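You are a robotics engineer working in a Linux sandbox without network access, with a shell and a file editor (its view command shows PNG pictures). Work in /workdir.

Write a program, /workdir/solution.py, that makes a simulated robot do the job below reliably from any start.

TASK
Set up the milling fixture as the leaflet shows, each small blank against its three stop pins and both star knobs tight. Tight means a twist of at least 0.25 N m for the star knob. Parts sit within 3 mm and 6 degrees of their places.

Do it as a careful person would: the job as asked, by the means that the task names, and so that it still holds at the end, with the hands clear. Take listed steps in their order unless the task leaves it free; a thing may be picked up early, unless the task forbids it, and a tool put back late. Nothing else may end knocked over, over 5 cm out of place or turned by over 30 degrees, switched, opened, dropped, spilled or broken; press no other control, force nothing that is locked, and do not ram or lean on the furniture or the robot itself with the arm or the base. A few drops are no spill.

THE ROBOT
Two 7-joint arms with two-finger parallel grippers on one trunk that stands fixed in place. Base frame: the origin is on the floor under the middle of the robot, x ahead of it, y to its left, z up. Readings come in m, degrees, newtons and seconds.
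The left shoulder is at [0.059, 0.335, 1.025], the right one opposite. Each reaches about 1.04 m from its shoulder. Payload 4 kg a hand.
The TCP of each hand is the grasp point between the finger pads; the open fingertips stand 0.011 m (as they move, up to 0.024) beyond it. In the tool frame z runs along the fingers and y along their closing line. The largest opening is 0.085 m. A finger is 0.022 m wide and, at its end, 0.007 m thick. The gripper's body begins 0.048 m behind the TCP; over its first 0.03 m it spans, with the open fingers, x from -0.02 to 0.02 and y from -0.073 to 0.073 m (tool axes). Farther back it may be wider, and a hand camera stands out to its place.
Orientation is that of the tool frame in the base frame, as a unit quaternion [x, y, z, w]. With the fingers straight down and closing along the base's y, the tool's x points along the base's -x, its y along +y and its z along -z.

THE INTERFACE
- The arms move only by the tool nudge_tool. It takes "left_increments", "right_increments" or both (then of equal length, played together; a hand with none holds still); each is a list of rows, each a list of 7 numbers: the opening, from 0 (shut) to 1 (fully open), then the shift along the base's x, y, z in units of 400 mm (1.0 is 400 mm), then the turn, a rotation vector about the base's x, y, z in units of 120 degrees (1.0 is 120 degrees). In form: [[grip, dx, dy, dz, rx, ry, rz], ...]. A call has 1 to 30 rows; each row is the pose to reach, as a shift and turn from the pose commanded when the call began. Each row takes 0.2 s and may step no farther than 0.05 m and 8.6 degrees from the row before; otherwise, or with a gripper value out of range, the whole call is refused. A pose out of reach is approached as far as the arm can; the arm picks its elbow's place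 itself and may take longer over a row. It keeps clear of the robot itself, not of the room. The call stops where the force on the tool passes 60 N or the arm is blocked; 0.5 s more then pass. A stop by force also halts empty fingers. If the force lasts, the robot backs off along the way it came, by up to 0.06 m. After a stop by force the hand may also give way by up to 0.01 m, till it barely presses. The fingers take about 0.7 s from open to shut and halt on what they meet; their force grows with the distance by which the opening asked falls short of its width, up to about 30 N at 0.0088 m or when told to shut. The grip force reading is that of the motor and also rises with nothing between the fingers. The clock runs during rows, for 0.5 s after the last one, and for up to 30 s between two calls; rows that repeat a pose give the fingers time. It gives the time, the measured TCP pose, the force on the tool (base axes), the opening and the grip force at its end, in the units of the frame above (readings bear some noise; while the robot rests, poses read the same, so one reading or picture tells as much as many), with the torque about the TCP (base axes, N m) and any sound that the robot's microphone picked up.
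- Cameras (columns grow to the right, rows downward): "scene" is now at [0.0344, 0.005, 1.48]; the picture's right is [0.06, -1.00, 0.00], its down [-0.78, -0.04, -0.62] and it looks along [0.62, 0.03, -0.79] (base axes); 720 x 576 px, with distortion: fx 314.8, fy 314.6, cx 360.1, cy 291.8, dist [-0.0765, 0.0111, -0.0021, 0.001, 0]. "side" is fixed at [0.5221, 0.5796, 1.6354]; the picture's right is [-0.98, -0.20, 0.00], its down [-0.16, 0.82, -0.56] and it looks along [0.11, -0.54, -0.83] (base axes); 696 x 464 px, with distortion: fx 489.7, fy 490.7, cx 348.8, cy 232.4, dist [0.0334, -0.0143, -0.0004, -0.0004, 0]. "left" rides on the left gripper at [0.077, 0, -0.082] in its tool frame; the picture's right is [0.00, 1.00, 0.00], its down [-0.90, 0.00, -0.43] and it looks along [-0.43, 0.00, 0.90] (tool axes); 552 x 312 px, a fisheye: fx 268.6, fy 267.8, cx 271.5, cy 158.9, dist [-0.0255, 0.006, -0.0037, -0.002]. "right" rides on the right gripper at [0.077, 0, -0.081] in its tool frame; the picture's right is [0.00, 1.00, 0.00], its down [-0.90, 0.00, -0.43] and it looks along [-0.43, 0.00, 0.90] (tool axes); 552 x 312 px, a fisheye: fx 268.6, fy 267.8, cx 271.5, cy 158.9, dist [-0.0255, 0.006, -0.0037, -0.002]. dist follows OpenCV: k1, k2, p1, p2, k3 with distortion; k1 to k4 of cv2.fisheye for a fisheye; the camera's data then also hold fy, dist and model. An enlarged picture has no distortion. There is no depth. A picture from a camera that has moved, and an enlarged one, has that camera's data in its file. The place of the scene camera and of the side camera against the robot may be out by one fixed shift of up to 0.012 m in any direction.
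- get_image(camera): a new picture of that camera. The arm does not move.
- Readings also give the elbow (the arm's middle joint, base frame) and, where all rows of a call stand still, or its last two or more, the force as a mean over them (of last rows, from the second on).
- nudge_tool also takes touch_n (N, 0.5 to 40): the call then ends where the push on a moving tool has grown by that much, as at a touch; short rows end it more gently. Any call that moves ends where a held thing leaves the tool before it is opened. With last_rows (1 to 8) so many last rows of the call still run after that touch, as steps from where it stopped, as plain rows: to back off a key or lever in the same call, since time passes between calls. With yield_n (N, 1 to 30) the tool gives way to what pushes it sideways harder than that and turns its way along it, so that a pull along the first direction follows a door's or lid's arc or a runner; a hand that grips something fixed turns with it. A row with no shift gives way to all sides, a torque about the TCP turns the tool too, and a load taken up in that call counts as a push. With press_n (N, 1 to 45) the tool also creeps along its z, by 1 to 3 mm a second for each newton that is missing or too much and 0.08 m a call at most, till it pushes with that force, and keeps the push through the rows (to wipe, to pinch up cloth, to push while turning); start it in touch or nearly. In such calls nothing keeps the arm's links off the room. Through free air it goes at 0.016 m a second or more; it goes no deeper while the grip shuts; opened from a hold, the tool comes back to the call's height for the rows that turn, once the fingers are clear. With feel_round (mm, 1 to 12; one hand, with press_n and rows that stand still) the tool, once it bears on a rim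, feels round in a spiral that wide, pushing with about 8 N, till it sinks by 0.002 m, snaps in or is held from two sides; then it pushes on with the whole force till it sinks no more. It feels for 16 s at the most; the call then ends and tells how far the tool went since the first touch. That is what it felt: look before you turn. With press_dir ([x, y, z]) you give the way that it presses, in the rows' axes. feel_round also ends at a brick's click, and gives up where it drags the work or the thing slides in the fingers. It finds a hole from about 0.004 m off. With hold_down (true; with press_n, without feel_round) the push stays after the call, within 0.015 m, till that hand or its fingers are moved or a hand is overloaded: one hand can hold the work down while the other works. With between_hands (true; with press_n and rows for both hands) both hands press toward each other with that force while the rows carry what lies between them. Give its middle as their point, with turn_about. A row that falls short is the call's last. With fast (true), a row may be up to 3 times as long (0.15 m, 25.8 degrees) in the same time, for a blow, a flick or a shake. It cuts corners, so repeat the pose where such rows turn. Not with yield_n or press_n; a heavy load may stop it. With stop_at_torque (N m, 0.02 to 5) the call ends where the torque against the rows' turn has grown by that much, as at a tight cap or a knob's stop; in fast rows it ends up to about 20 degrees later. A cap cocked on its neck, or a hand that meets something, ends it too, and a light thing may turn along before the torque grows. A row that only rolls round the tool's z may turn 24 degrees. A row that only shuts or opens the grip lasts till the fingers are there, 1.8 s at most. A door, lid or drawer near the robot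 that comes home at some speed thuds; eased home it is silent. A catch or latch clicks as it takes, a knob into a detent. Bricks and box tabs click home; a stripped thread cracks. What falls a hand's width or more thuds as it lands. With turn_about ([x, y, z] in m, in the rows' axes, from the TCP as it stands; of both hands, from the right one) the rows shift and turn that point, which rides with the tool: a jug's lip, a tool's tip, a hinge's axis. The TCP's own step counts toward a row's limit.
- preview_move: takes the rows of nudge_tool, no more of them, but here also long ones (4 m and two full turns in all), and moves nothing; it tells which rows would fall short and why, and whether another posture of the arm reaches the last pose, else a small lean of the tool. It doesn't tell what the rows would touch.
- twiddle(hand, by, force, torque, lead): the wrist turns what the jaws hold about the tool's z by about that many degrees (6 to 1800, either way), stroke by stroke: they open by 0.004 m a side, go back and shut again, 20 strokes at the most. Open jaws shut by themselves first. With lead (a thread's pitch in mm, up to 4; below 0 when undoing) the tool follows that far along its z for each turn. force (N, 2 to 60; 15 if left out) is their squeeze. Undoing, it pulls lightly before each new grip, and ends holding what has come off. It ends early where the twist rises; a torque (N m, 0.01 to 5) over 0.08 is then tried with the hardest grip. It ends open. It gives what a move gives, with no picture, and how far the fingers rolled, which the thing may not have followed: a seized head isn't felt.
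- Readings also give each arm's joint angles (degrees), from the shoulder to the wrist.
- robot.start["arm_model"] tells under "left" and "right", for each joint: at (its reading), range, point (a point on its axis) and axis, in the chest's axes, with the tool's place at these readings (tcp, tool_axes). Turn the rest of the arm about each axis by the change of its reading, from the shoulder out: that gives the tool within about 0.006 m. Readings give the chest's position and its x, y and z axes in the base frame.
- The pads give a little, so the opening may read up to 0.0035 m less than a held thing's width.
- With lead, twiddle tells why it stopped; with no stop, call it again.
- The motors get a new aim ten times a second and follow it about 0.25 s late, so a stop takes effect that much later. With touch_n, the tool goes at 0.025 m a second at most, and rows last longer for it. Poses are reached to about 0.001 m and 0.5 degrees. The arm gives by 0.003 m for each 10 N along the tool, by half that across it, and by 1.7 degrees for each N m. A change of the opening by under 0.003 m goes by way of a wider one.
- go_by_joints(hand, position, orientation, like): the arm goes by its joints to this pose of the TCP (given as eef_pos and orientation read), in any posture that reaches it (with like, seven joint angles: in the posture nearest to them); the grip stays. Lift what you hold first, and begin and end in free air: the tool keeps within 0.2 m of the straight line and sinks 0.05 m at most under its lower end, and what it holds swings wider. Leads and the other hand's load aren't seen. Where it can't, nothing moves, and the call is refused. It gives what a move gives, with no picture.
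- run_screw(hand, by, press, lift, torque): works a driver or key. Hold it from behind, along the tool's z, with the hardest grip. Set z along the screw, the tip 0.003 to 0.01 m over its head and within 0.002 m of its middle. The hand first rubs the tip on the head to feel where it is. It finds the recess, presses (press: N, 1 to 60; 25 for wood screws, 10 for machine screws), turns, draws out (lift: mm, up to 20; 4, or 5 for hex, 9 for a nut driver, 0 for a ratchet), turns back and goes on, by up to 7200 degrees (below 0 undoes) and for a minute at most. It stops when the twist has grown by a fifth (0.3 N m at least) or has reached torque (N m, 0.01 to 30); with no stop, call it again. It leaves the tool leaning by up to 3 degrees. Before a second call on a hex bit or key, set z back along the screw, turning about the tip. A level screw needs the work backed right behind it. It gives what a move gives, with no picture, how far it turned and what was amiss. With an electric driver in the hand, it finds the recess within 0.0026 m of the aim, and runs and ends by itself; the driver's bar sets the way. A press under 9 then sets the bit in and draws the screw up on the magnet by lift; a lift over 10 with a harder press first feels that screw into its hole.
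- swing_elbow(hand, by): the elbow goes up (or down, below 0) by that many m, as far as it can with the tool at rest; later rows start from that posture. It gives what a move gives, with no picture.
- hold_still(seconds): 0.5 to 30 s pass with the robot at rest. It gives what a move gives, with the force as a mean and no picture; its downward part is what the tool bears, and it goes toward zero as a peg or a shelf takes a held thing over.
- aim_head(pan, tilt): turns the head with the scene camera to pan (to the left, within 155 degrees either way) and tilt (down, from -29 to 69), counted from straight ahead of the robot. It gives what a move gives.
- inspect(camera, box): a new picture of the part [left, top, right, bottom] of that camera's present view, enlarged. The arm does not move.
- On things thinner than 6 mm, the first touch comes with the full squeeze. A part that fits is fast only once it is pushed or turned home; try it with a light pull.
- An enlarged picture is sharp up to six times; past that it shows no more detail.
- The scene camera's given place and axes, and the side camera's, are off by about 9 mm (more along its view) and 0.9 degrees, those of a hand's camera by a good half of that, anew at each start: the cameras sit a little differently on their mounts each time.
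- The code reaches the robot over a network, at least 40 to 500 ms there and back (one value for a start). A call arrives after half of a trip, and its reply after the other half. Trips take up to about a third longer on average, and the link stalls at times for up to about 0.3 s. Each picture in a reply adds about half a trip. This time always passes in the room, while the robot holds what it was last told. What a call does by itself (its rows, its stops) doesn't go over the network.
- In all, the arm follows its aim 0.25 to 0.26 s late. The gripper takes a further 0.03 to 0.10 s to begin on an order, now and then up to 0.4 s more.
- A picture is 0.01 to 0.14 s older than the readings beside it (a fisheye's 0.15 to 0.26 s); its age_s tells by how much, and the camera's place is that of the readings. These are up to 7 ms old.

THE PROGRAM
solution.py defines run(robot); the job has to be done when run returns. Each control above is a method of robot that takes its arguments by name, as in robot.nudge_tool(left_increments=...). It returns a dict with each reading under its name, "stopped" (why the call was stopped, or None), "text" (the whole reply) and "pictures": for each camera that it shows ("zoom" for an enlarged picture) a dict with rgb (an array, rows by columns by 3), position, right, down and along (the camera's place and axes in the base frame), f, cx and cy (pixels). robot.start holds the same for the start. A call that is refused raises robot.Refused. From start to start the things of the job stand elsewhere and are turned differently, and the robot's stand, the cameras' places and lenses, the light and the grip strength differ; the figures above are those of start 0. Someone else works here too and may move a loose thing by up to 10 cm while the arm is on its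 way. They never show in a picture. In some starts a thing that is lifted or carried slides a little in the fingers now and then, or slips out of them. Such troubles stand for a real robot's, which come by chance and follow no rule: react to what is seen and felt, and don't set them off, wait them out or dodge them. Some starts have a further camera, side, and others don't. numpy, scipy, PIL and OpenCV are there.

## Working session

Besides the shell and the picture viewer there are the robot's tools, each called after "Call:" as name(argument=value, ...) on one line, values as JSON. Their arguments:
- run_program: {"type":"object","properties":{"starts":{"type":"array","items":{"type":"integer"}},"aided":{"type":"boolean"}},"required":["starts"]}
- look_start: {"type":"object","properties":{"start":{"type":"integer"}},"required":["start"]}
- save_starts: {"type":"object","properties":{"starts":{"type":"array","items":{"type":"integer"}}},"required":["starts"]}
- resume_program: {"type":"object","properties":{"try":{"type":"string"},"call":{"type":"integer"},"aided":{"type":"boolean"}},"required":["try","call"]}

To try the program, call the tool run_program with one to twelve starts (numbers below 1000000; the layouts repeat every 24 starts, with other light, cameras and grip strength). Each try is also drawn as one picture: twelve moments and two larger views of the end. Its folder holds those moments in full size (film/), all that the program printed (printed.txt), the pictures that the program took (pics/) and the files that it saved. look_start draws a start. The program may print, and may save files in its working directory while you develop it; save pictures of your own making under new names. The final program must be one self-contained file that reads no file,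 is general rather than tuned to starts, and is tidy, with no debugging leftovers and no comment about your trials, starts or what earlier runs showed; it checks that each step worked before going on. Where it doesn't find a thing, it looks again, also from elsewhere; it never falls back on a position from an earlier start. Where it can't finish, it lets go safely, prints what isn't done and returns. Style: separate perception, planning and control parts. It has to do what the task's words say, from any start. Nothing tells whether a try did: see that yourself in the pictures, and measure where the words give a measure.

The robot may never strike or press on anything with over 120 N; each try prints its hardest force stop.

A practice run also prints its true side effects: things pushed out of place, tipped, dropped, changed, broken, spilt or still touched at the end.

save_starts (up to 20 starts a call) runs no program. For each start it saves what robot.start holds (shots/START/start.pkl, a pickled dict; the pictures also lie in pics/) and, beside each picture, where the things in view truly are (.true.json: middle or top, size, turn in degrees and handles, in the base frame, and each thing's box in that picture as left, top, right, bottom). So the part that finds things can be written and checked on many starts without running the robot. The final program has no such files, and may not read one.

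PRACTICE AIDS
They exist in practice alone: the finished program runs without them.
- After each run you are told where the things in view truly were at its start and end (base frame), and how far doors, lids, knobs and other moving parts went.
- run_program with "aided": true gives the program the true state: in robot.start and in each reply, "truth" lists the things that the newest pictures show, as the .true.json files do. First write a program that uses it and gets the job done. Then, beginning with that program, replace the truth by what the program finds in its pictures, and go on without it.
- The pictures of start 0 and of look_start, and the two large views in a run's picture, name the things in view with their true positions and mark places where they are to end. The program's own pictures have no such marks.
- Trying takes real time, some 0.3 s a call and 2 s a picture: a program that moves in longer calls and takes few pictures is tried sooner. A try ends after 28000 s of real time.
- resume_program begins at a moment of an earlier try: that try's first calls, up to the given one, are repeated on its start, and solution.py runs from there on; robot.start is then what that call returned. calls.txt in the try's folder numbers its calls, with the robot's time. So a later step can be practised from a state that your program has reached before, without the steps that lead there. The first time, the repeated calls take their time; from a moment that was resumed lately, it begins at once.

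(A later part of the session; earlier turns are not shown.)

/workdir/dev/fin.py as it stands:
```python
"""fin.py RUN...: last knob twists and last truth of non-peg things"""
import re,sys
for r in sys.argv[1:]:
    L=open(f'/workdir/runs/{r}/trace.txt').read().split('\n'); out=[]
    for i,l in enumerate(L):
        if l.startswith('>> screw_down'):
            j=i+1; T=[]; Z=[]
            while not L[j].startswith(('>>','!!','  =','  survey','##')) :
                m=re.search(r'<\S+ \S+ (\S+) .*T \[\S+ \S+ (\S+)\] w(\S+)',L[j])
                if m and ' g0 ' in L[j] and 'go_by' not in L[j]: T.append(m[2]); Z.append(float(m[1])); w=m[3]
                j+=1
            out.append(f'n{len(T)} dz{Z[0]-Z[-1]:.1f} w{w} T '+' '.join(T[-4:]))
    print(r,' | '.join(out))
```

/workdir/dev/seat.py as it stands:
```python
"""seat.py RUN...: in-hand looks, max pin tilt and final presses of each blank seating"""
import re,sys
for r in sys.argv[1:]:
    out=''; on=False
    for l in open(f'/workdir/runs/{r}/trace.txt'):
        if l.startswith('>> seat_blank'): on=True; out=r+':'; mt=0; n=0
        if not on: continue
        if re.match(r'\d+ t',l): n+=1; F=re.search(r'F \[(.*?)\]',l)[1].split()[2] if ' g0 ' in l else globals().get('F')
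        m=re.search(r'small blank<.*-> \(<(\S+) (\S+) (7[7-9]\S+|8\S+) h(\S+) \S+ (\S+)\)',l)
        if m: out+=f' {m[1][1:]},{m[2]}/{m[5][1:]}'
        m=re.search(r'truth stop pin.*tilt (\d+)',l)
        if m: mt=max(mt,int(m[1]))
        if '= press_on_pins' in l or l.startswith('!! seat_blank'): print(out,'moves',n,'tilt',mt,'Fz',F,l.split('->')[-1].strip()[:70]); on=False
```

```bash
cd /workdir/src; cat e_job.py; cd ../dev; cat wrap.py drop1.py drop2.py drop3.py; ./build.sh
```

```text
# ======================================================================================================
# The job
# ======================================================================================================

SEARCH_AREA = (450, -350), (1000, 400), 765     # corners and rough height of where a fixture can be worked on
SNUG = 0.7                      # the pins have play, so a blank is pushed this far past its first touch


class Job:
    def __init__(self, robot):
        self.arms = {side: Arm(robot, side) for side in SHOULDERS}
        self.cameras = Cameras(robot)
        self.hands = {}
        self.plate = None
        self.views = []             # the scene camera's latest pictures of the bench
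        self.loose = []             # what stands round the fixture
        self.fallen = []            # a part that lies where it fell
        self.fitted = []            # parts that felt right in their places, but have not been seen there yet
        self.placed = []            # parts that have been seen in their places
        self.emptied = []           # parts that a hand has gone for, at the places where they stood

    def obstacles(self):
        return fixture_things(self.plate) + self.loose + self.fitted + self.placed + list(map(bounds, self.fallen))

    def stock(self, kind):
        return [thing for thing in self.loose if thing.kind is kind]

    def park(self, side):
        if not self.arms[side].is_parked:
            self.hands[side].travel(PARKED[side], self.obstacles())
            self.arms[side].straighten()

    def use(self, side):
        """The hand on this side, with the other one out of its way."""
        self.park('left' if side == 'right' else 'right')
        return self.hands[side]

    # ---- Getting ready ---------------------------------------------------------------------------------

    def turn_hands_round(self):
        """Brings the hand cameras to the far side, where they look down on a leaning hand's work."""
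        for side, arm in self.arms.items():
            for _ in range(3):
                unwound = leaning(np.copysign(90, inward(side) * arm.read('joint angles')[-1]), 0)
                arm.move(shift(*(origin(arm.pose) + origin(PARKED[side])) / 2) @ unwound, PARKED[side])
                arm.straighten()
                if arm.is_parked:
                    break
            else:
                raise Trouble(f'the {side} hand could not be turned round')

    def sight_plate(self):
        """The plate's rough pose and a sighting of its rings by the scene camera."""
        for pan, down in ((0, 50), (15, 45), (-15, 55), (0, 40)):
            plate = find_plate(self.cameras.scene(*SEARCH_AREA), *SEARCH_AREA)
            sighting = plate is not None and sight_rings('scene', self.cameras.scene(*plate_area(plate)), plate)
            if sighting:
                return plate, sighting
            self.cameras.turn_head(pan, down)
        raise Trouble('the fixture plate was not found')

    def measure_plate(self):
        """Finds the plate, and calibrates all cameras on its rings."""
        plate, from_afar = self.sight_plate()
        sightings = []
        for side, arm in self.arms.items():
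            for higher in (0, 25, 50):
                new = []
                for pose in calibration_poses(side, plate):
                    arm.move(raised(pose, higher), rest=3)
                    new.append(sight_rings(side, self.cameras.hand(arm, origin(plate), 115), plate))
                new = list(filter(None, new))
                result = calibrate_hands(sightings + new, plate) if len(new) >= 4 else None
                if result:
                    break
            arm.move(PARKED[side])
            arm.straighten()
            if not result:
                raise Trouble(f'the {side} camera could not measure the plate')
            sightings += new
            plate, mounts = result
            self.cameras.mounts.update(mounts)
        self.plate = plate
        self.hands = {side: Hand(arm, self.cameras, plate) for side, arm in self.arms.items()}
        self.cameras.mounts['scene'] = calibrate_fixed_camera(from_afar, plate)

    # ---- Looking ---------------------------------------------------------------------------------------

    def take_stock(self, goals=()):
        """With both hands out of the way, sees what is on the bench and which of the goals are filled."""
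        for side in self.arms:
            with contextlib.suppress(Trouble):
                self.park(side)
        low, high = work_area(self.plate)
        middle, bench = self.plate[1, 3], self.plate[2, 3] - PLATE_THICKNESS
        self.views = [self.cameras.scene(low, (high[0], middle + 70), bench),
                      self.cameras.scene((low[0], middle - 70), high, bench)]
        self.fallen = []
        self.loose = [thing for thing in Survey(self.views, self.plate).things if not thing.is_among(self.emptied)]
        if goals:
            view = self.cameras.scene(*plate_area(raised(self.plate, goals[0].pose[2, 3] - self.plate[2, 3])))
            for goal in goals:
                self.note(goal, find_at(view, goal))

    def note(self, goal, part):
        """Records the part that was seen at a goal, as placed or as still to be put right."""
        if part:
            offset, rotation = difference(goal.pose, part.pose)
            true = np.linalg.norm(offset) < 3.5 and (goal.kind.period != 180 or abs(rotation[2]) < 4)
            if true and (goal in self.fitted or goal.kind in (CLAMP, WASHER)):
                self.placed.append(goal)
            elif not goal.kind.shank:
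                self.loose.append(part)
        self.fitted = without(goal, self.fitted)

    def view_from(self, side, pose, target, radius):
        """A hand camera's picture from this tool pose, or from as near to it as the arm gets."""
        hand = self.use(side)
        with contextlib.suppress(Trouble):
            hand.travel(pose, self.obstacles(), OPEN_TO_LOOK)
        return self.cameras.hand(hand.arm, target, radius)

    def close_views(self, point, radius):
        """Pictures of a point from several sides by a hand's camera; none if no hand reaches."""
        side, poses = plan_close_look(point, self.obstacles()) or (None, [])
        return (self.view_from(side, pose, point, radius) for pose in poses)

    def overviews(self):
        """Pictures of the whole bench from above, by the hands' cameras."""
        return (self.view_from(side, pose, target, 230)
                for side in self.arms for pose, target in overview_poses(side, self.plate))

    def search_goals(self, goals):
        """Looks from near by for parts at their goals."""
        for goal in goals:
            if not goal.is_among(self.loose):
                parts = (find_at(view, goal) for view in self.close_views(origin(goal.pose), 70))
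                self.note(goal, next(filter(None, parts), None))

    def search_bench(self):
        """Looks from above for things that the scene camera has missed."""
        self.emptied = []
        self.loose += [thing for thing in Survey(list(self.overviews()), self.plate).things
                       if not thing.is_among(self.loose)]

    def search_fallen(self, kind):
        """Looks for a part that lies in any way, first from afar and then from above."""
        best, least = None, 0.5
        for view in itertools.chain(self.views, self.overviews()):
            for spot in spot_fallen(view, kind, self.plate, self.obstacles())[:2]:
                part, misfit = locate_fallen(list(self.close_views(spot, 60 + kind.height / 2)), kind, spot,
                                             self.obstacles())
                if misfit < 0.33:
                    return part
                if misfit < least:
                    best, least = part, misfit
        return best

    def search_washer(self):
        """Looks for a washer that lies flat round the tray or on the way from there to the studs."""
        low, high = self.plate[:2, 3] - [260, 165], self.plate[:2, 3] + [110, 165]
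        view = self.cameras.scene(low, high, self.plate[2, 3])
        self.loose += filter(None, [find_flat(view, WASHER, low, high, self.obstacles())])

    # ---- Working ---------------------------------------------------------------------------------------

    def open(self, goals):
        return [goal for goal in goals if goal not in self.placed]

    def do_step(self, goals):
        """One step of the leaflet: fits its parts, checks them by sight and makes good what went wrong."""
        for _ in range(14):
            try:
                self.advance(self.open(goals))
            except Trouble as trouble:
                print(f'Trying again, as {trouble}.')
                self.empty_hands()
            self.take_stock(self.open(goals))
            if not self.open(goals):
                return
        raise Trouble(f'a {goals[0].kind.name} could not be fitted')

    def empty_hands(self):
        for hand in self.hands.values():
            if hand.held and hand.taken_from is not None:
                self.emptied = [part for part in self.emptied if distance_to(part, origin(hand.taken_from)) > 0]
                hand.put_back(self.obstacles())
            if hand.held:
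                hand.release()

    def advance(self, goals):
        """Fits parts at the goals, or else does what makes a part ready to be taken."""
        kind = goals[0].kind

        def lacking():
            return len(self.stock(kind)) < len(self.open(goals))

        if lacking() and kind is WASHER:
            self.search_washer()
        if lacking() and not kind.shank:
            self.search_goals(goals)
        if lacking() and kind.shank and len(self.stock(RACK)) < 2:
            self.search_bench()
        if lacking() and kind in AS_FALLEN:
            part = self.search_fallen(AS_FALLEN[kind])
            if part and stands_in(part, self.free_holes(goals)):
                filled = [goal for goal in goals if goal.is_among([part])]
                self.placed += filled
                self.loose += [] if filled else [part]
            elif part and self.rescue(part, goals):
                return
        if lacking() and not kind.shank and not self.stock(kind):
            self.search_bench()
        for goal in self.open(goals):
            there = [part for part in self.stock(kind) if goal.is_among([part])]
            transfer = plan_transfer(there or self.stock(kind), goal, self.obstacles())
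            if transfer:
                self.fit(transfer, goal)
        if self.open(goals) and not self.fitted:
            self.drag_clear(self.open(goals)[0])

    def fit(self, transfer, goal):
        """Takes a part, brings it to its goal and seats it."""
        method = {BLANK: self.seat_blank, KNOB: self.screw_on}.get(goal.kind, self.put_in)
        method(self.use(transfer.side), transfer, goal)
        self.fitted.append(goal)

    def take(self, hand, transfer):
        if transfer.part.kind is not BLANK:
            self.emptied.append(transfer.part)
        hand.grip(transfer, self.obstacles())
        self.loose.remove(transfer.part)

    def put_in(self, hand, transfer, goal):
        """Puts a peg into its hole, or a clamp or a washer over its stud."""
        self.take(hand, transfer)
        hand.bring(transfer.target, self.obstacles())
        if goal.kind is WASHER:
            with contextlib.suppress(NotSeen):
                hand.hover(transfer.target)
        hand.insert(transfer.target[2, 3] - 0.3, slack=2.0 if goal.kind is WASHER else 5.5)
        hand.release()

    def seat_blank(self, hand, transfer, goal):
        """Lays a blank on its buttons and slides it against its pins, by sight."""
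        toward = toward_pins(goal, self.plate)
        clear, near, snug = (shift(*amount * toward) @ transfer.target for amount in (-2.5, -0.8, SNUG))
        if goal.is_among([transfer.part]):
            # Gripped off its middle, the blank is drawn away from its pins and cannot lever them out.
            self.take(hand, replace(transfer, grip=shift(*-1.2 * toward @ transfer.part.pose[:3, :3]) @ transfer.grip))
        else:
            self.take(hand, transfer)
            hand.bring(clear, self.obstacles())
            hand.hover(clear, reach=7.0)
            if hand.lower(clear[2, 3] - 1.2, (4.0, 6.0)) > 10:
                raise Trouble('the small blank did not come down on its buttons')
            hand.taken_from = None
        for pose in (near, snug, snug):
            hand.slide(pose)
        hand.release()
        if np.abs(press_on_pins(Thing(BLANK, hand.look(Thing(BLANK, snug), 3.0)), self.plate) - SNUG).max() > 0.7:
            raise Trouble('the small blank does not lie snug against its pins')

    def screw_on(self, hand, transfer, goal):
        """Sets a knob on its stud, unless it is there, and screws it tight."""
        self.take(hand, transfer)
        if not goal.is_among([transfer.part]):
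            hand.bring(transfer.target, self.obstacles())
            if abs(hand.lower(goal.pose[2, 3]) - KNOB.entry) > 2.5:
                raise Trouble('the star knob does not bear squarely on its stud')
        hand.screw_down(goal.pose)
        hand.release()

    def drag_clear(self, goal):
        """Slides a part away from whatever keeps the fingers from gripping it."""
        transfer = not goal.kind.shank and plan_drag(self.stock(goal.kind), goal, self.obstacles())
        if not transfer:
            raise Trouble(f'no {goal.kind.name} lies where it can be taken')
        self.use(transfer.side).drag(transfer, self.obstacles())

    def free_holes(self, goals):
        """The empty holes, at the goals and in the racks, that can take a peg."""
        holes = holes_in(self.stock(RACK)) + [goal.pose for goal in goals] if goals[0].kind.shank else []
        return [hole for hole in holes if floor_under(origin(hole), self.obstacles()) < hole[2, 3] + 2]

    def rescue(self, part, goals):
        """Brings a fallen part a step nearer to standing as it should. False if no hand can get at it."""
        obstacles, holes = self.obstacles(), self.free_holes(goals)
        self.fallen = [part]
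        transfer = plan_rescue(part, holes, self.plate, obstacles)
        if transfer is None:
            transfer = plan_sweep(part, obstacles)
            if transfer:
                self.use(transfer.side).sweep(transfer, self.obstacles())
            return transfer is not None
        hand, part = self.use(transfer.side), Thing(part.kind, transfer.target)
        hand.grip(transfer, self.obstacles())
        hand.bring(part.pose, obstacles)
        if stands_in(part, holes, HIGHEST_RELEASE):
            hand.insert(part.pose[2, 3], slack=2.5)
            self.fitted = [goal for goal in goals if goal.is_among([part])]
        else:
            hand.lower(part.pose[2, 3])
        hand.release()
        self.emptied = []
        return True

    def report(self, trouble):
        missing = [(len(step) - sum(part.kind is step[0].kind for part in self.placed), step[0].kind.name)
                   for step in leaflet_steps(np.eye(4))]
        print(f'Stopped, as {trouble}. Not fitted:', ', '.join(f'{count} x {name}' for count, name in missing if count))


def run(robot):
    job = Job(robot)
    try:
        job.turn_hands_round()
        job.measure_plate()
        job.take_stock()
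        for goals in leaflet_steps(job.plate):
            job.do_step(goals)
        print('The fixture is set up.')
    except Trouble as trouble:
        job.report(trouble)


# ---------------- development harness (not part of the final program) ----------------
import pickle as _pk, time as _time, traceback as _tb, sys as _sys
np.set_printoptions(precision=1, suppress=True, linewidth=200)
_LOG = []; _VIEWS = []; _FILE = [None]; _N = [0]
def _p(*a):
    if _FILE[0] is None: _FILE[0] = open('trace.txt', 'w')
    print(*a, file=_FILE[0], flush=True)
def _fmt(x):
    if isinstance(x, np.ndarray) and x.shape == (4, 4):
        return f'<{x[0,3]:.1f} {x[1,3]:.1f} {x[2,3]:.1f} h{heading(x):.1f} t{np.degrees(np.arccos(min(1,abs(x[2,2])))):.1f}>'
    if isinstance(x, Thing): return x.kind.name + _fmt(x.pose)
    if isinstance(x, Kind): return x.name
    if isinstance(x, View): return f'view{getattr(x, "_id", "")}'
    if isinstance(x, Arm): return x.side
    if isinstance(x, (float, np.floating)): return f'{x:.2f}'
    if isinstance(x, (tuple, list)): return '(' + ', '.join(map(_fmt, x[:8])) + (' ...%d' % len(x) if len(x) > 8 else '') + ')' if len(x) < 5 and not any(isinstance(t, Thing) for t in x) else f'[{len(x)}]'
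    if isinstance(x, dict): return str({k: _fmt(v) for k, v in x.items()})
    if isinstance(x, np.ndarray): return str(x) if x.size < 7 else f'arr{x.shape}'
    if hasattr(x, '__dataclass_fields__'): return type(x).__name__ + '(' + ', '.join(_fmt(getattr(x, k)) for k in x.__dataclass_fields__) + ')'
    return repr(x) if isinstance(x, (int, str, bool, type(None), np.bool_, np.integer)) else ''
def _trace(owner, name):
    f = owner.get(name) if isinstance(owner, dict) else getattr(owner, name, None)
    if f is None: return
    def g(*a, **k):
        t = _time.process_time()
        if not isinstance(owner, dict): _p('>>', name, *[_fmt(x) for x in a[1:]])
        try: r = f(*a, **k)
        except Trouble as e:
            _p('!!', name, type(e).__name__, e); raise
        if isinstance(owner, dict) or r is not None: _p('  =', name, *[_fmt(x) for x in a], '->', _fmt(r), f'{_time.process_time()-t:.1f}s')
        return r
    if isinstance(owner, dict): owner[name] = g
    else: setattr(owner, name, g)
class _Robot:
    def __init__(s, r): s._r = r; s.start = r.start; s.Refused = r.Refused; s._truth = {}
    def __getattr__(s, name):
        f = getattr(s._r, name)
        def g(**k):
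            _inject(k); r = f(**k); _N[0] += 1
            if 't' in r and name != 'aim_head':
                h = k.get('hand') or ('left' if 'left_increments' in k else 'right' if 'right_increments' in k else s._h); s._h = h
                rows = k.get(h + '_increments', [[0]*7]); o = {a: b for a, b in k.items() if 'increments' not in a and name != 'go_by_joints'}
                T = shift(*np.array(r[h+'_eef_pos'])*1000); T[:3,:3] = Rotation.from_quat(r[h+'_orientation']).as_matrix()
                extra = [l for l in r['text'].split('\n') if not l.startswith(('left_', 'right_', 'chest', 'head', 't:')) and 'joints allow' not in l]
                _p(f'{_N[0]} t{r["t"]} {h[0]} {"" if name=="nudge_tool" else name} n{len(rows)} g{rows[-1][0]*85:.0f} d{np.array(rows[-1][1:4])*400}', o or '', _fmt(T), 'F', np.array(r.get(h+'_mean force', r[h+'_force'])), 'T', r[h+'_wrist_torque'], f'w{r[h+"_gripper_width"]*1000:.1f}/{r[h+"_gripper_force"]:.0f}', ('q %s' % [int(v) for v in r[h+'_joint angles']]) if len(rows) > 12 or name != 'nudge_tool' else '', ('STOP ' + r['stopped'].split(': ', 1)[-1].replace('the force on the tool changed by as much as was asked', 'touch').split('; the commanded')[0]) if r['stopped'] else '', [l for l in extra if l != r['stopped']] or '')
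            for i, t in enumerate(r.get('truth') or []):
                key = (t['name'], tuple(t['centre']), t.get('tilt'))
                if not any(k[0] == key[0] and np.abs(np.subtract(k[1], key[1])).max() < (0.0005 if 'blank' in k[0] and k[1][2] > .78 else 0.0015) and abs((k[2] or 0) - (key[2] or 0)) < 2 for k in s._truth):
                    s._truth[key] = 1
                    _p('      truth', t['name'], t['centre'], 'yaw', t.get('yaw'), 'tilt', t.get('tilt'), {a: b for a, b in t.items() if a not in ('name', 'centre', 'yaw', 'tilt', 'size', 'foot_top_z', 'box')} or '')
            if name == 'inspect': _LOG.append(r['pictures']['zoom'])
            return r
        return g
def _install():
    enlarge = Cameras.enlarge
    def e(s, *a):
        v = enlarge(s, *a); v._id = len(_VIEWS); _VIEWS.append((_LOG[-1], v.pose, v.hidden, a[0], _N[0])); return v
    Cameras.enlarge = e
    for n in _FUNCS: _trace(globals(), n)
    for c in _CLASSES:
        c = globals().get(c)
        for n in list(vars(c)) if c else []:
            if callable(vars(c)[n]) and not n.startswith('_') and n not in _QUIET and not isinstance(vars(c)[n], staticmethod): _trace(c, n)
    init = Survey.__init__
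    def si(s, *a, **k):
        loc = globals()['locate']; globals()['locate'] = _locate0
        try: init(s, *a, **k)
        finally: globals()['locate'] = loc
        _p('  survey', _fmt(a[0]), ' '.join(_fmt(t) for t in s.things if t.kind not in (PIN, BUTTON, RIB)), sum(t.kind is BUTTON for t in s.things), sum(t.kind is PIN for t in s.things))
    Survey.__init__ = si
    fr = sight_rings
    def fr2(*a):
        loc = globals()['locate']; globals()['locate'] = _locate0
        try: return fr(*a)
        finally: globals()['locate'] = loc
    globals()['sight_rings'] = fr2
    ff = find_flat
    def ff2(*a):
        loc = globals()['locate']; globals()['locate'] = _locate0
        try: return ff(*a)
        finally: globals()['locate'] = loc
    globals()['find_flat'] = ff2
    rg = registered
    def rg2(*a):
        loc = globals()['locate']; globals()['locate'] = _locate0
        try: v = rg(*a); _p('  = registered', (origin(v.pose) - origin(a[0].pose))[:2]); return v
        finally: globals()['locate'] = loc
    globals()['registered'] = rg2
    ji = Job.__init__
    def j(s, *a): ji(s, *a); _JOB.append(s)
    Job.__init__ = j
    def snap(name):
        f = getattr(Job, name)
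        def g(s, *a):
            _SNAP[_N[0]] = dict(loose=_pack(s.loose), placed=_pack(s.placed), fitted=_pack(s.fitted)); _p('## snapshot', _N[0], len(s.placed), len(s.fitted))
            if name == 'fit' and _DROP.get(a[1].kind):
                _ARM[0] = a[0].side if _DROP[a[1].kind].pop(0) else None
            return f(s, *a)
        setattr(Job, name, g)
    snap('fit'); snap('advance')
    hv = Cameras.hand
    def h(s, arm, *a):
        v = hv(s, arm, *a); _VIEWS[v._id] = _VIEWS[v._id][:2] + (v.hidden,) + _VIEWS[v._id][3:]; hd = _JOB[0].hands[arm.side].held if _JOB[0].hands else None
        _TOOLS[v._id] = (arm.pose, arm.width, hd and _pack([hd])[0]); return v
    Cameras.hand = h
_SNAP = {}; _TOOLS = {}; _DROP = {}; _ARM = [None]; _RNG = np.random.default_rng()
def _inject(k):
    if not _ARM[0] or 'touch_n' in k: return
    h = _JOB[0].hands[_ARM[0]]; rows = k.get(_ARM[0] + '_increments')
    if h.held and rows and len(rows) > 6 and np.linalg.norm(rows[-1][1:3]) > 0.1:
        i = _RNG.integers(0, len(rows) - 2); _ARM[0] = None; _p('## DROP row', i, 'of', len(rows))
        rows += [list(rows[-1]) for _ in range(min(3, 30 - len(rows)))]
        for r in rows[i:i + 3]: r[0] = (h.arm.width + 12) / 85
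        rows += [[0.0] + rows[-1][1:]] * min(3, 30 - len(rows))
def _pack(things): return [(t.kind.name, t.kind.length, t.kind.width, t.kind.height, t.pose.copy()) for t in things]
def _unpack(items):
    known = {k.name: k for k in list(globals().values())[::-1] if isinstance(k, Kind)}
    return [Thing(known.get(n) or Kind(n, l, w, h, 1), p) for n, l, w, h, p in items]
def _restore(robot, state):
    robot.start = {**robot.start, 'pictures': {n: {**p, 'rgb': np.zeros(p['rgb'], np.uint8)} for n, p in state['lenses'].items()}}
    job = Job(robot); job.plate = state['plate']; job.cameras.mounts = state['mounts']; job.hands = {s: Hand(a, job.cameras, job.plate) for s, a in job.arms.items()}; _N[0] = state['call']
    job.loose = _unpack(state['loose']); job.steps = leaflet_steps(job.plate)
    same = lambda items: [g for s in job.steps for g in s if any(np.allclose(g.pose, t.pose) for t in _unpack(items))]
    job.placed = same(state['placed']); job.fitted = same(state.get('fitted', []))
    for a in job.arms.values(): a.opening = 0.0 if a.read('gripper_force') > 10 else min(85.0, a.width)
    return job
_JOB = []; _locate0 = locate
_FUNCS = ['locate', 'calibrate_hands', 'plan_drag', 'spot_fallen', 'locate_fallen', 'settled', 'plan_rescue', 'find_flat', 'plan_sweep', 'press_on_pins']
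_CLASSES = ['Job', 'Hand']; _QUIET = ['obstacles', 'look', 'stock', 'use', 'open', 'note', 'close_views', 'view_from', 'overviews', 'sight_plate', 'release', 'check_hold', 'park', 'travel', 'rise']
_run0 = run
def run(robot):
    _install(); t0 = _time.time()
    try: globals().get('_main', _run0)(_Robot(robot))
    except Exception as e: print('CRASH', repr(e)[:100]); _p(_tb.format_exc())
    finally:
        j = _JOB[0] if _JOB else None
        _pk.dump(dict(views=[({**p, 'rgb': cv2.imencode('.png', p['rgb'])[1]}, pose, np.packbits(h), n, c) for p, pose, h, n, c in _VIEWS], plate=j and j.plate, mounts=j and j.cameras.mounts, snap=_SNAP, tools=_TOOLS, lenses=j and {n: {**p, 'rgb': p['rgb'].shape} for n, p in j.cameras.lenses.items()}), open('log.pkl', 'wb'))
        print(f'real {_time.time()-t0:.0f}s cpu {_time.process_time():.0f}s')
def _main(robot):
    _DROP.update({BUTTON: list(_RNG.permutation([1,1,0,0,0,0])), PIN: list(_RNG.permutation([1,0,0,0,0,0]))})
    _run0(robot)
def _main(robot):
    k = [BLANK, CLAMP, WASHER, KNOB]
    _DROP.update({kind: list(_RNG.permutation([1, 0])) for kind in k})
    _run0(robot)
def _main(robot):
    _DROP.update({kind: [1, 1] for kind in [BLANK, CLAMP, WASHER, KNOB]})
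    job = Job(robot); job.turn_hands_round(); job.measure_plate(); job.take_stock()
    steps = leaflet_steps(job.plate)
    for goals in (steps[4], steps[5], steps[3], steps[2]):
        parts = job.stock(goals[0].kind)
        for goal in goals:
            t = plan_transfer(parts, goal, job.obstacles())
            if not t: continue
            parts.remove(t.part)
            try: job.fit(t, goal)
            except Trouble as e:
                print(e)
                for hand in job.hands.values(): hand.put_back(job.obstacles())
        job.take_stock(goals)
        if goals[0].kind is WASHER: list(job.overviews())
    list(job.overviews())
    job.take_stock()
1888 dev/core.py
```

Call:
run_program(starts=[82,96,97,98,99,100,101], aided=true)

```text
start 82: the program ran to its end; ended at 1167 s after 594 calls; force stops 0; side effects: none; picture: runs/031_start82/film.png
truly, at the start (base frame, m): rest button middle [0.598, 0.349, 0.759], turned -115.0 degrees; rest button middle [0.578, 0.307, 0.759], turned -115.0 degrees; rest button middle [0.558, 0.266, 0.759], turned -115.0 degrees; rest button middle [0.639, 0.329, 0.759], turned -115.0 degrees; rest button middle [0.62, 0.287, 0.759], turned -115.0 degrees; rest button middle [0.6, 0.246, 0.759], turned -115.0 degrees; stop pin middle [0.577, -0.188, 0.767], turned -82.0 degrees; stop pin middle [0.583, -0.233, 0.767], turned -82.0 degrees; stop pin middle [0.589, -0.279, 0.767], turned -82.0 degrees; stop pin middle [0.622, -0.182, 0.767], turned -82.0 degrees; stop pin middle [0.629, -0.227, 0.767], turned -82.0 degrees; stop pin middle [0.635, -0.273, 0.767], turned -82.0 degrees; small blank middle [0.778, 0.249, 0.75], turned -100.0 degrees; bridge clamp middle [0.791,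 0.354, 0.747], turned 24.0 degrees; thick washer middle [0.619, 0.056, 0.754], turned -88.0 degrees; small blank middle [0.766, -0.124, 0.75], turned -119.0 degrees
truly, at the end (base frame, m): rest button middle [0.689, 0.0, 0.764], turned -106.0 degrees; rest button middle [0.689, 0.08, 0.764], turned -119.0 degrees; rest button middle [0.723, -0.014, 0.764], turned -89.0 degrees; rest button middle [0.755, 0.08, 0.764], turned -153.0 degrees; rest button middle [0.723, 0.094, 0.764], turned -134.0 degrees; rest button middle [0.755, 0.0, 0.764], turned -144.0 degrees; stop pin middle [0.689, -0.032, 0.773], turned -43.0 degrees; stop pin middle [0.759, -0.032, 0.773], turned -75.0 degrees; stop pin middle [0.689, 0.112, 0.773], turned -43.0 degrees; stop pin middle [0.759, 0.113, 0.773], turned -45.0 degrees; stop pin middle [0.781, -0.004, 0.773], turned -60.0 degrees; stop pin middle [0.782, 0.084, 0.773], turned -49.0 degrees; small blank middle [0.726, 0.085, 0.786], turned -89.0 degrees; bridge clamp middle [0.756, 0.04, 0.803], turned -90.0 degrees; thick washer middle [0.757, 0.04, 0.812], turned -120.0 degrees; small blank middle [0.725, -0.004, 0.786], turned -90.0 degrees
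The fixture is set up.
real 1105s cpu 28s

start 96: the program ran to its end; ended at 1192 s after 575 calls; force stops 0; side effects: none; picture: runs/031_start96/film.png
truly, at the start (base frame, m): rest button middle [0.57, 0.342, 0.759], turned -76.0 degrees; rest button middle [0.581, 0.297, 0.759], turned -76.0 degrees; rest button middle [0.592, 0.253, 0.759], turned -76.0 degrees; rest button middle [0.614, 0.353, 0.759], turned -76.0 degrees; rest button middle [0.625, 0.308, 0.759], turned -76.0 degrees; rest button middle [0.636, 0.264, 0.759], turned -76.0 degrees; stop pin middle [0.548, -0.147, 0.767], turned -81.0 degrees; stop pin middle [0.555, -0.193, 0.767], turned -81.0 degrees; stop pin middle [0.563, -0.238, 0.767], turned -81.0 degrees; stop pin middle [0.594, -0.14, 0.767], turned -81.0 degrees; stop pin middle [0.601, -0.185, 0.767], turned -81.0 degrees; stop pin middle [0.608, -0.231, 0.767], turned -81.0 degrees; small blank middle [0.802, 0.229, 0.75], turned -87.0 degrees; bridge clamp middle [0.843, 0.314, 0.747], turned 28.0 degrees; thick washer middle [0.569, 0.07, 0.754], turned -105.0 degrees; small blank middle [0.742, -0.128, 0.75], turned -92.0 degrees
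truly, at the end (base frame, m): rest button middle [0.723, -0.014, 0.764], turned -60.0 degrees; rest button middle [0.755, 0.08, 0.764], turned -106.0 degrees; rest button middle [0.689, 0.08, 0.764], turned -75.0 degrees; rest button middle [0.689, 0.0, 0.765], turned -60.0 degrees; rest button middle [0.755, 0.0, 0.764], turned -61.0 degrees; rest button middle [0.723, 0.094, 0.764], turned -106.0 degrees; stop pin middle [0.782, -0.004, 0.773], turned -45.0 degrees; stop pin middle [0.689, -0.033, 0.773], turned -31.0 degrees; stop pin middle [0.689, 0.112, 0.773], turned -43.0 degrees; stop pin middle [0.759, 0.112, 0.773], turned -29.0 degrees; stop pin middle [0.759, -0.032, 0.773], turned -74.0 degrees; stop pin middle [0.782, 0.084, 0.773], turned -60.0 degrees; small blank middle [0.726, 0.084, 0.786], turned -90.0 degrees; bridge clamp middle [0.757, 0.04, 0.803], turned -89.0 degrees; thick washer middle [0.757, 0.04, 0.812], turned -120.0 degrees; small blank middle [0.726, -0.004, 0.786], turned -89.0 degrees
The fixture is set up.
real 1052s cpu 29s

start 97: the program ran to its end; ended at 1116 s after 582 calls; force stops 0; side effects: none; picture: runs/031_start97/film.png
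truly, at the start (base frame, m): rest button middle [0.583, 0.357, 0.759], turned -94.0 degrees; rest button middle [0.579, 0.311, 0.759], turned -94.0 degrees; rest button middle [0.576, 0.265, 0.759], turned -94.0 degrees; rest button middle [0.629, 0.353, 0.759], turned -94.0 degrees; rest button middle [0.625, 0.308, 0.759], turned -94.0 degrees; rest button middle [0.622, 0.262, 0.759], turned -94.0 degrees; stop pin middle [0.562, -0.176, 0.767], turned -80.0 degrees; stop pin middle [0.57, -0.221, 0.767], turned -80.0 degrees; stop pin middle [0.578, -0.267, 0.767], turned -80.0 degrees; stop pin middle [0.607, -0.168, 0.767], turned -80.0 degrees; stop pin middle [0.615, -0.213, 0.767], turned -80.0 degrees; stop pin middle [0.624, -0.259, 0.767], turned -80.0 degrees; small blank middle [0.726, 0.21, 0.75], turned -88.0 degrees; bridge clamp middle [0.753, 0.302, 0.747], turned 25.0 degrees; thick washer middle [0.568, 0.083, 0.754], turned -102.0 degrees; small blank middle [0.73, -0.174, 0.75], turned -96.0 degrees
truly, at the end (base frame, m): rest button middle [0.689, 0.08, 0.764], turned -105.0 degrees; rest button middle [0.723, -0.014, 0.764], turned -75.0 degrees; rest button middle [0.755, 0.08, 0.764], turned -120.0 degrees; rest button middle [0.723, 0.094, 0.764], turned -120.0 degrees; rest button middle [0.755, 0.0, 0.764], turned -75.0 degrees; rest button middle [0.689, 0.0, 0.765], turned -75.0 degrees; stop pin middle [0.689, -0.033, 0.773], turned -30.0 degrees; stop pin middle [0.781, -0.004, 0.773], turned -59.0 degrees; stop pin middle [0.759, -0.032, 0.773], turned -75.0 degrees; stop pin middle [0.759, 0.113, 0.773], turned -44.0 degrees; stop pin middle [0.781, 0.084, 0.773], turned -45.0 degrees; stop pin middle [0.689, 0.112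, 0.773], turned -44.0 degrees; small blank middle [0.725, 0.085, 0.786], turned -90.0 degrees; bridge clamp middle [0.757, 0.04, 0.803], turned -89.0 degrees; thick washer middle [0.757, 0.04, 0.812], turned -119.0 degrees; small blank middle [0.725, -0.004, 0.786], turned -90.0 degrees
Trying again, as the small blank does not lie snug against its pins.
Trying again, as the small blank does not lie snug against its pins.
Trying again, as the bridge clamp is not where it should be.
The fixture is set up.
real 1028s cpu 39s

start 98: the program ran to its end; ended at 1233 s after 616 calls; force stops 0; side effects: none; picture: runs/031_start98/film.png
truly, at the start (base frame, m): rest button middle [0.577, 0.335, 0.759], turned -82.0 degrees; rest button middle [0.583, 0.29, 0.759], turned -82.0 degrees; rest button middle [0.59, 0.244, 0.759], turned -82.0 degrees; rest button middle [0.622, 0.342, 0.759], turned -82.0 degrees; rest button middle [0.629, 0.296, 0.759], turned -82.0 degrees; rest button middle [0.635, 0.251, 0.759], turned -82.0 degrees; stop pin middle [0.564, -0.178, 0.767], turned -76.0 degrees; stop pin middle [0.575, -0.223, 0.767], turned -76.0 degrees; stop pin middle [0.586, -0.268, 0.767], turned -76.0 degrees; stop pin middle [0.608, -0.167, 0.767], turned -76.0 degrees; stop pin middle [0.62, -0.212, 0.767], turned -76.0 degrees; stop pin middle [0.631, -0.256, 0.767], turned -76.0 degrees; small blank middle [0.772, 0.183, 0.75], turned -91.0 degrees; bridge clamp middle [0.766, 0.341, 0.747], turned 30.0 degrees; thick washer middle [0.553, 0.047, 0.754], turned -92.0 degrees; small blank middle [0.773, -0.157, 0.75], turned -105.0 degrees
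truly, at the end (base frame, m): rest button middle [0.723, 0.094, 0.764], turned -102.0 degrees; rest button middle [0.723, -0.014, 0.764], turned -62.0 degrees; rest button middle [0.755, 0.0, 0.764], turned -120.0 degrees; rest button middle [0.689, 0.08, 0.765], turned -91.0 degrees; rest button middle [0.755, 0.08, 0.764], turned -106.0 degrees; rest button middle [0.689, 0.0, 0.765], turned -60.0 degrees; stop pin middle [0.781, -0.004, 0.773], turned -59.0 degrees; stop pin middle [0.689, 0.112, 0.773], turned -44.0 degrees; stop pin middle [0.689, -0.032, 0.773], turned -30.0 degrees; stop pin middle [0.759, 0.112, 0.773], turned -44.0 degrees; stop pin middle [0.781, 0.084, 0.773], turned -45.0 degrees; stop pin middle [0.759, -0.032, 0.773], turned -66.0 degrees; small blank middle [0.725, -0.004, 0.786], turned -90.0 degrees; bridge clamp middle [0.757, 0.04, 0.803], turned -90.0 degrees; thick washer middle [0.758, 0.04, 0.812], turned -120.0 degrees; small blank middle [0.725, 0.084, 0.786], turned -90.0 degrees
Trying again, as the small blank does not lie snug against its pins.
The fixture is set up.
real 1171s cpu 38s

start 99: the program ran to its end; ended at 1058 s after 581 calls; force stops 0; side effects: none; picture: runs/031_start99/film.png
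truly, at the start (base frame, m): rest button middle [0.572, 0.35, 0.759], turned -78.0 degrees; rest button middle [0.581, 0.305, 0.759], turned -78.0 degrees; rest button middle [0.591, 0.26, 0.759], turned -78.0 degrees; rest button middle [0.617, 0.359, 0.759], turned -78.0 degrees; rest button middle [0.627, 0.314, 0.759], turned -78.0 degrees; rest button middle [0.636, 0.269, 0.759], turned -78.0 degrees; stop pin middle [0.545, -0.161, 0.767], turned -86.0 degrees; stop pin middle [0.549, -0.206, 0.767], turned -86.0 degrees; stop pin middle [0.552, -0.252, 0.767], turned -86.0 degrees; stop pin middle [0.591, -0.157, 0.767], turned -86.0 degrees; stop pin middle [0.594, -0.203, 0.767], turned -86.0 degrees; stop pin middle [0.598, -0.249, 0.767], turned -86.0 degrees; small blank middle [0.773, 0.219, 0.75], turned -108.0 degrees; bridge clamp middle [0.796, 0.354, 0.747], turned -11.0 degrees; thick washer middle [0.609, 0.07, 0.754], turned -97.0 degrees; small blank middle [0.798, -0.132, 0.75], turned -99.0 degrees
truly, at the end (base frame, m): rest button middle [0.723, 0.094, 0.764], turned -105.0 degrees; rest button middle [0.755, 0.0, 0.764], turned -60.0 degrees; rest button middle [0.755, 0.08, 0.764], turned -106.0 degrees; rest button middle [0.689, 0.08, 0.764], turned -91.0 degrees; rest button middle [0.723, -0.014, 0.764], turned -61.0 degrees; rest button middle [0.689, 0.0, 0.764], turned -60.0 degrees; stop pin middle [0.781, 0.084, 0.773], turned -59.0 degrees; stop pin middle [0.781, -0.004, 0.773], turned -76.0 degrees; stop pin middle [0.759, -0.032, 0.773], turned -75.0 degrees; stop pin middle [0.759, 0.112, 0.773], turned -62.0 degrees; stop pin middle [0.689, -0.032, 0.773], turned -44.0 degrees; stop pin middle [0.689, 0.112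, 0.773], turned -45.0 degrees; small blank middle [0.725, 0.084, 0.786], turned -90.0 degrees; bridge clamp middle [0.757, 0.041, 0.803], turned -90.0 degrees; thick washer middle [0.758, 0.04, 0.812], turned -120.0 degrees; small blank middle [0.726, -0.004, 0.786], turned -90.0 degrees
Trying again, as the small blank does not lie snug against its pins.
Trying again, as the fingers missed the star knob.
The fixture is set up.
real 938s cpu 33s

start 100: the program ran to its end; ended at 1173 s after 583 calls; force stops 0; side effects: none; picture: runs/031_start100/film.png
truly, at the start (base frame, m): rest button middle [0.583, 0.341, 0.759], turned -105.0 degrees; rest button middle [0.571, 0.297, 0.759], turned -105.0 degrees; rest button middle [0.559, 0.253, 0.759], turned -105.0 degrees; rest button middle [0.628, 0.329, 0.759], turned -105.0 degrees; rest button middle [0.616, 0.285, 0.759], turned -105.0 degrees; rest button middle [0.603, 0.241, 0.759], turned -105.0 degrees; stop pin middle [0.561, -0.156, 0.767], turned -93.0 degrees; stop pin middle [0.558, -0.202, 0.767], turned -93.0 degrees; stop pin middle [0.556, -0.248, 0.767], turned -93.0 degrees; stop pin middle [0.607, -0.158, 0.767], turned -93.0 degrees; stop pin middle [0.604, -0.204, 0.767], turned -93.0 degrees; stop pin middle [0.602, -0.25, 0.767], turned -93.0 degrees; small blank middle [0.738, 0.227, 0.75], turned -111.0 degrees; bridge clamp middle [0.822, 0.307, 0.747], turned 13.0 degrees; thick washer middle [0.546, 0.075, 0.754], turned -92.0 degrees; small blank middle [0.772, -0.156, 0.75], turned -100.0 degrees
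truly, at the end (base frame, m): rest button middle [0.689, 0.0, 0.764], turned -90.0 degrees; rest button middle [0.755, 0.08, 0.764], turned -134.0 degrees; rest button middle [0.689, 0.08, 0.764], turned -105.0 degrees; rest button middle [0.723, -0.014, 0.764], turned -90.0 degrees; rest button middle [0.723, 0.094, 0.764], turned -134.0 degrees; rest button middle [0.755, 0.0, 0.764], turned -135.0 degrees; stop pin middle [0.759, 0.113, 0.773], turned -59.0 degrees; stop pin middle [0.689, -0.032, 0.773], turned -44.0 degrees; stop pin middle [0.689, 0.113, 0.773], turned -58.0 degrees; stop pin middle [0.782, -0.004, 0.773], turned -59.0 degrees; stop pin middle [0.782, 0.084, 0.773], turned -59.0 degrees; stop pin middle [0.759, -0.032, 0.773], turned -89.0 degrees; small blank middle [0.726, 0.085, 0.786], turned -90.0 degrees; bridge clamp middle [0.757, 0.041, 0.803], turned -90.0 degrees; thick washer middle [0.757, 0.04, 0.812], turned -121.0 degrees; small blank middle [0.726, -0.004, 0.786], turned -90.0 degrees
The fixture is set up.
real 1079s cpu 28s

start 101: the program ran to its end; ended at 1030 s after 553 calls; force stops 0; side effects: none; picture: runs/031_start101/film.png
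truly, at the start (base frame, m): rest button middle [0.583, 0.333, 0.759], turned -103.0 degrees; rest button middle [0.573, 0.288, 0.759], turned -103.0 degrees; rest button middle [0.563, 0.244, 0.759], turned -103.0 degrees; rest button middle [0.628, 0.323, 0.759], turned -103.0 degrees; rest button middle [0.618, 0.278, 0.759], turned -103.0 degrees; rest button middle [0.608, 0.234, 0.759], turned -103.0 degrees; stop pin middle [0.643, -0.128, 0.767], turned -92.0 degrees; stop pin middle [0.642, -0.174, 0.767], turned -92.0 degrees; stop pin middle [0.64, -0.22, 0.767], turned -92.0 degrees; stop pin middle [0.689, -0.13, 0.767], turned -92.0 degrees; stop pin middle [0.688, -0.176, 0.767], turned -92.0 degrees; stop pin middle [0.686, -0.222, 0.767], turned -92.0 degrees; small blank middle [0.862, 0.225, 0.75], turned -119.0 degrees; bridge clamp middle [0.721, 0.282, 0.747], turned 35.0 degrees; thick washer middle [0.57, 0.054, 0.754], turned -69.0 degrees; small blank middle [0.859, -0.148, 0.75], turned -118.0 degrees
truly, at the end (base frame, m): rest button middle [0.689, 0.0, 0.764], turned -89.0 degrees; rest button middle [0.689, 0.08, 0.764], turned -105.0 degrees; rest button middle [0.723, -0.014, 0.764], turned -75.0 degrees; rest button middle [0.755, 0.08, 0.764], turned -136.0 degrees; rest button middle [0.723, 0.094, 0.764], turned -120.0 degrees; rest button middle [0.755, 0.0, 0.764], turned -135.0 degrees; stop pin middle [0.782, 0.084, 0.773], turned -61.0 degrees; stop pin middle [0.759, -0.033, 0.773], turned -89.0 degrees; stop pin middle [0.782, -0.004, 0.773], turned -75.0 degrees; stop pin middle [0.759, 0.112, 0.773], turned -47.0 degrees; stop pin middle [0.689, 0.112, 0.773], turned -58.0 degrees; stop pin middle [0.689,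 -0.032, 0.773], turned -44.0 degrees; small blank middle [0.726, 0.084, 0.786], turned -90.0 degrees; bridge clamp middle [0.757, 0.041, 0.803], turned -90.0 degrees; thick washer middle [0.694, 0.041, 0.812], turned -60.0 degrees; small blank middle [0.726, -0.004, 0.786], turned -90.0 degrees
The fixture is set up.
real 914s cpu 28s
```

```bash
cd /workdir/dev; R="031_start82 031_start96 031_start97 031_start98 031_start99 031_start100 031_start101"; python3 fin.py $R; python3 seat.py $R; python3 ev.py 031_start99 031_start97 | cut -c1-220 | head -80
```

```text
031_start82 n70 dz6.0 w37.2/21 T 0.29 0.37 0.26 0.12 | n71 dz5.4 w36.4/21 T 0.15 0.0 0.24 0.34
031_start96 n59 dz5.8 w36.1/41 T 0.05 0.4 0.37 0.68 | n61 dz5.8 w35.6/42 T 0.34 0.38 0.4 0.54
031_start97 n57 dz5.7 w35.5/43 T 0.45 0.45 -0.01 0.48 | n62 dz5.8 w36.6/43 T 0.12 0.54 0.55 0.43
031_start98 n70 dz5.1 w36.1/25 T 0.12 0.01 0.21 0.3 | n67 dz6.2 w37.4/24 T -0.04 0.35 0.39 0.4
031_start99 n56 dz7.3 w36.7/32 T -0.25 0.46 0.55 0.32 | n58 dz4.8 w36.6/33 T 0.2 0.32 0.52 0.5
031_start100 n61 dz5.5 w37.3/28 T 0.25 0.57 0.35 0.43 | n68 dz6.3 w36.7/28 T 0.14 0.0 0.32 0.44
031_start101 n70 dz5.4 w36.5/28 T 0.07 0.17 0.41 0.34 | n57 dz6.1 w36.3/29 T 0.37 0.42 0.34 0.64
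031_start82: 23.2,79.8/.93 23.0,79.7/.97 23.9,82.6/.00 26.0,83.9/.97 26.1,84.0/.96 moves 24 tilt 4 Fz -0.4 [1.2 0.9 0.7] 0.0s
031_start82: 22.9,-3.5/.96 22.3,-2.0/.92 24.2,-3.9/.92 25.3,-5.4/.96 25.3,-5.3/.98 moves 19 tilt 0 Fz -0.3 [0.6 0.5 0.3] 0.0s
031_start96: 20.8,81.0/.92 22.0,82.4/.91 23.1,82.8/.91 25.2,84.4/.88 25.3,84.1/.98 moves 23 tilt 3 Fz -0. [1.1 0.4 0.3] 0.0s
031_start96: 20.9,-1.9/.97 22.8,-2.4/.95 23.3,-3.1/.95 25.1,-5.2/.86 25.4,-5.0/.96 moves 23 tilt 4 Fz -0. [1.2 0.8 0.6] 0.0s
031_start97: 21.9,81.5/.89 22.4,81.8/.82 23.0,83.5/.88 24.9,84.4/.76 24.9,84.2/.93 moves 18 tilt 3 Fz 0.2 [ 0.8  0.4 -0. ] 0.0s
031_start97: 25.2,84.2/.97 25.2,83.6/.73 23.2,82.6/.86 25.2,85.1/.72 24.7,84.0/.93 moves 15 tilt 0 Fz 0.3 [ 0.6  0.2 -0. ] 0.0s
031_start97: 24.7,84.0/.98 24.7,83.2/.72 23.7,82.9/.82 25.1,84.9/.68 25.1,84.7/.99 moves 9 tilt 0 Fz 0.1 [1.  0.9 0.7] 0.0s
031_start97: 21.8,-1.0/.91 21.6,-2.2/.89 23.0,-4.6/.90 24.0,-4.9/.89 25.0,-4.7/.96 moves 23 tilt 0 Fz 2. [0.9 0.7 0.6] 0.0s
031_start98: 22.4,80.9/.97 22.0,81.0/.98 24.4,83.1/.97 25.5,83.9/.81 25.9,83.8/.99 moves 20 tilt 4 Fz 0.4 [1.  0.2 0.2] 0.0s
031_start98: 23.3,-2.6/.91 23.2,-1.2/.88 24.5,-4.1/.84 26.3,-4.1/.78 25.0,-4.8/.97 moves 27 tilt 3 Fz 1.6 [ 0.5  0.3 -0.1] 0.0s
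031_start98: 25.1,-4.9/.97 25.5,-4.7/.90 24.4,-3.8/.88 25.9,-4.9/.90 25.6,-4.8/.00 moves 9 tilt 0 Fz 0. [0.5 0.5 0.2] 0.0s
031_start99: 22.9,81.4/.93 23.2,81.3/.91 24.6,82.7/.81 25.6,85.0/.82 25.6,84.1/.93 moves 17 tilt 2 Fz -1.5 [0.4 0.1 0.1] 0.0s
031_start99: 23.1,-2.4/.90 23.2,-0.9/.92 25.2,-2.5/.73 26.1,-4.5/.77 26.5,-4.1/.96 moves 21 tilt 2 Fz 0.5 [ 1.1  0.1 -0. ] 0.0s
031_start99: 26.5,-4.1/.97 25.7,-4.1/.73 24.9,-2.3/.78 25.9,-4.8/.77 26.3,-4.4/.96 moves 11 tilt 0 Fz 0.3 [0.9 0.4 0.3] 0.0s
031_start100: 22.2,82.4/.93 21.5,82.0/.87 24.0,83.5/.86 25.0,85.2/.90 25.7,85.4/.94 moves 25 tilt 5 Fz -0.8 [1.  1.  0.9] 0.0s
031_start100: 22.3,-0.6/.97 23.5,-0.2/.89 24.7,-3.7/.91 25.5,-4.2/.94 26.0,-4.5/.97 moves 20 tilt 3 Fz 0.1 [1.3 1.1 0.8] 0.0s
031_start101: 22.7,81.7/.91 23.0,82.0/.94 24.1,83.3/.94 25.8,85.5/.96 26.0,84.6/.99 moves 16 tilt 4 Fz 0.2 [0.9 0.4 0.2] 0.0s
031_start101: 23.7,-1.3/.94 23.7,-0.9/.97 24.2,-2.2/.98 26.1,-4.6/.95 26.4,-4.5/.00 moves 18 tilt 3 Fz -0.5 [1.2 0.8 0.7] 0.0s
===== 031_start99
241 Trouble the small blank does not lie snug against its pins
450 Trouble the fingers missed the star knob
===== 031_start97
191 Trouble the small blank does not lie snug against its pins
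269 NotSeen the bridge clamp is not where it should be
```

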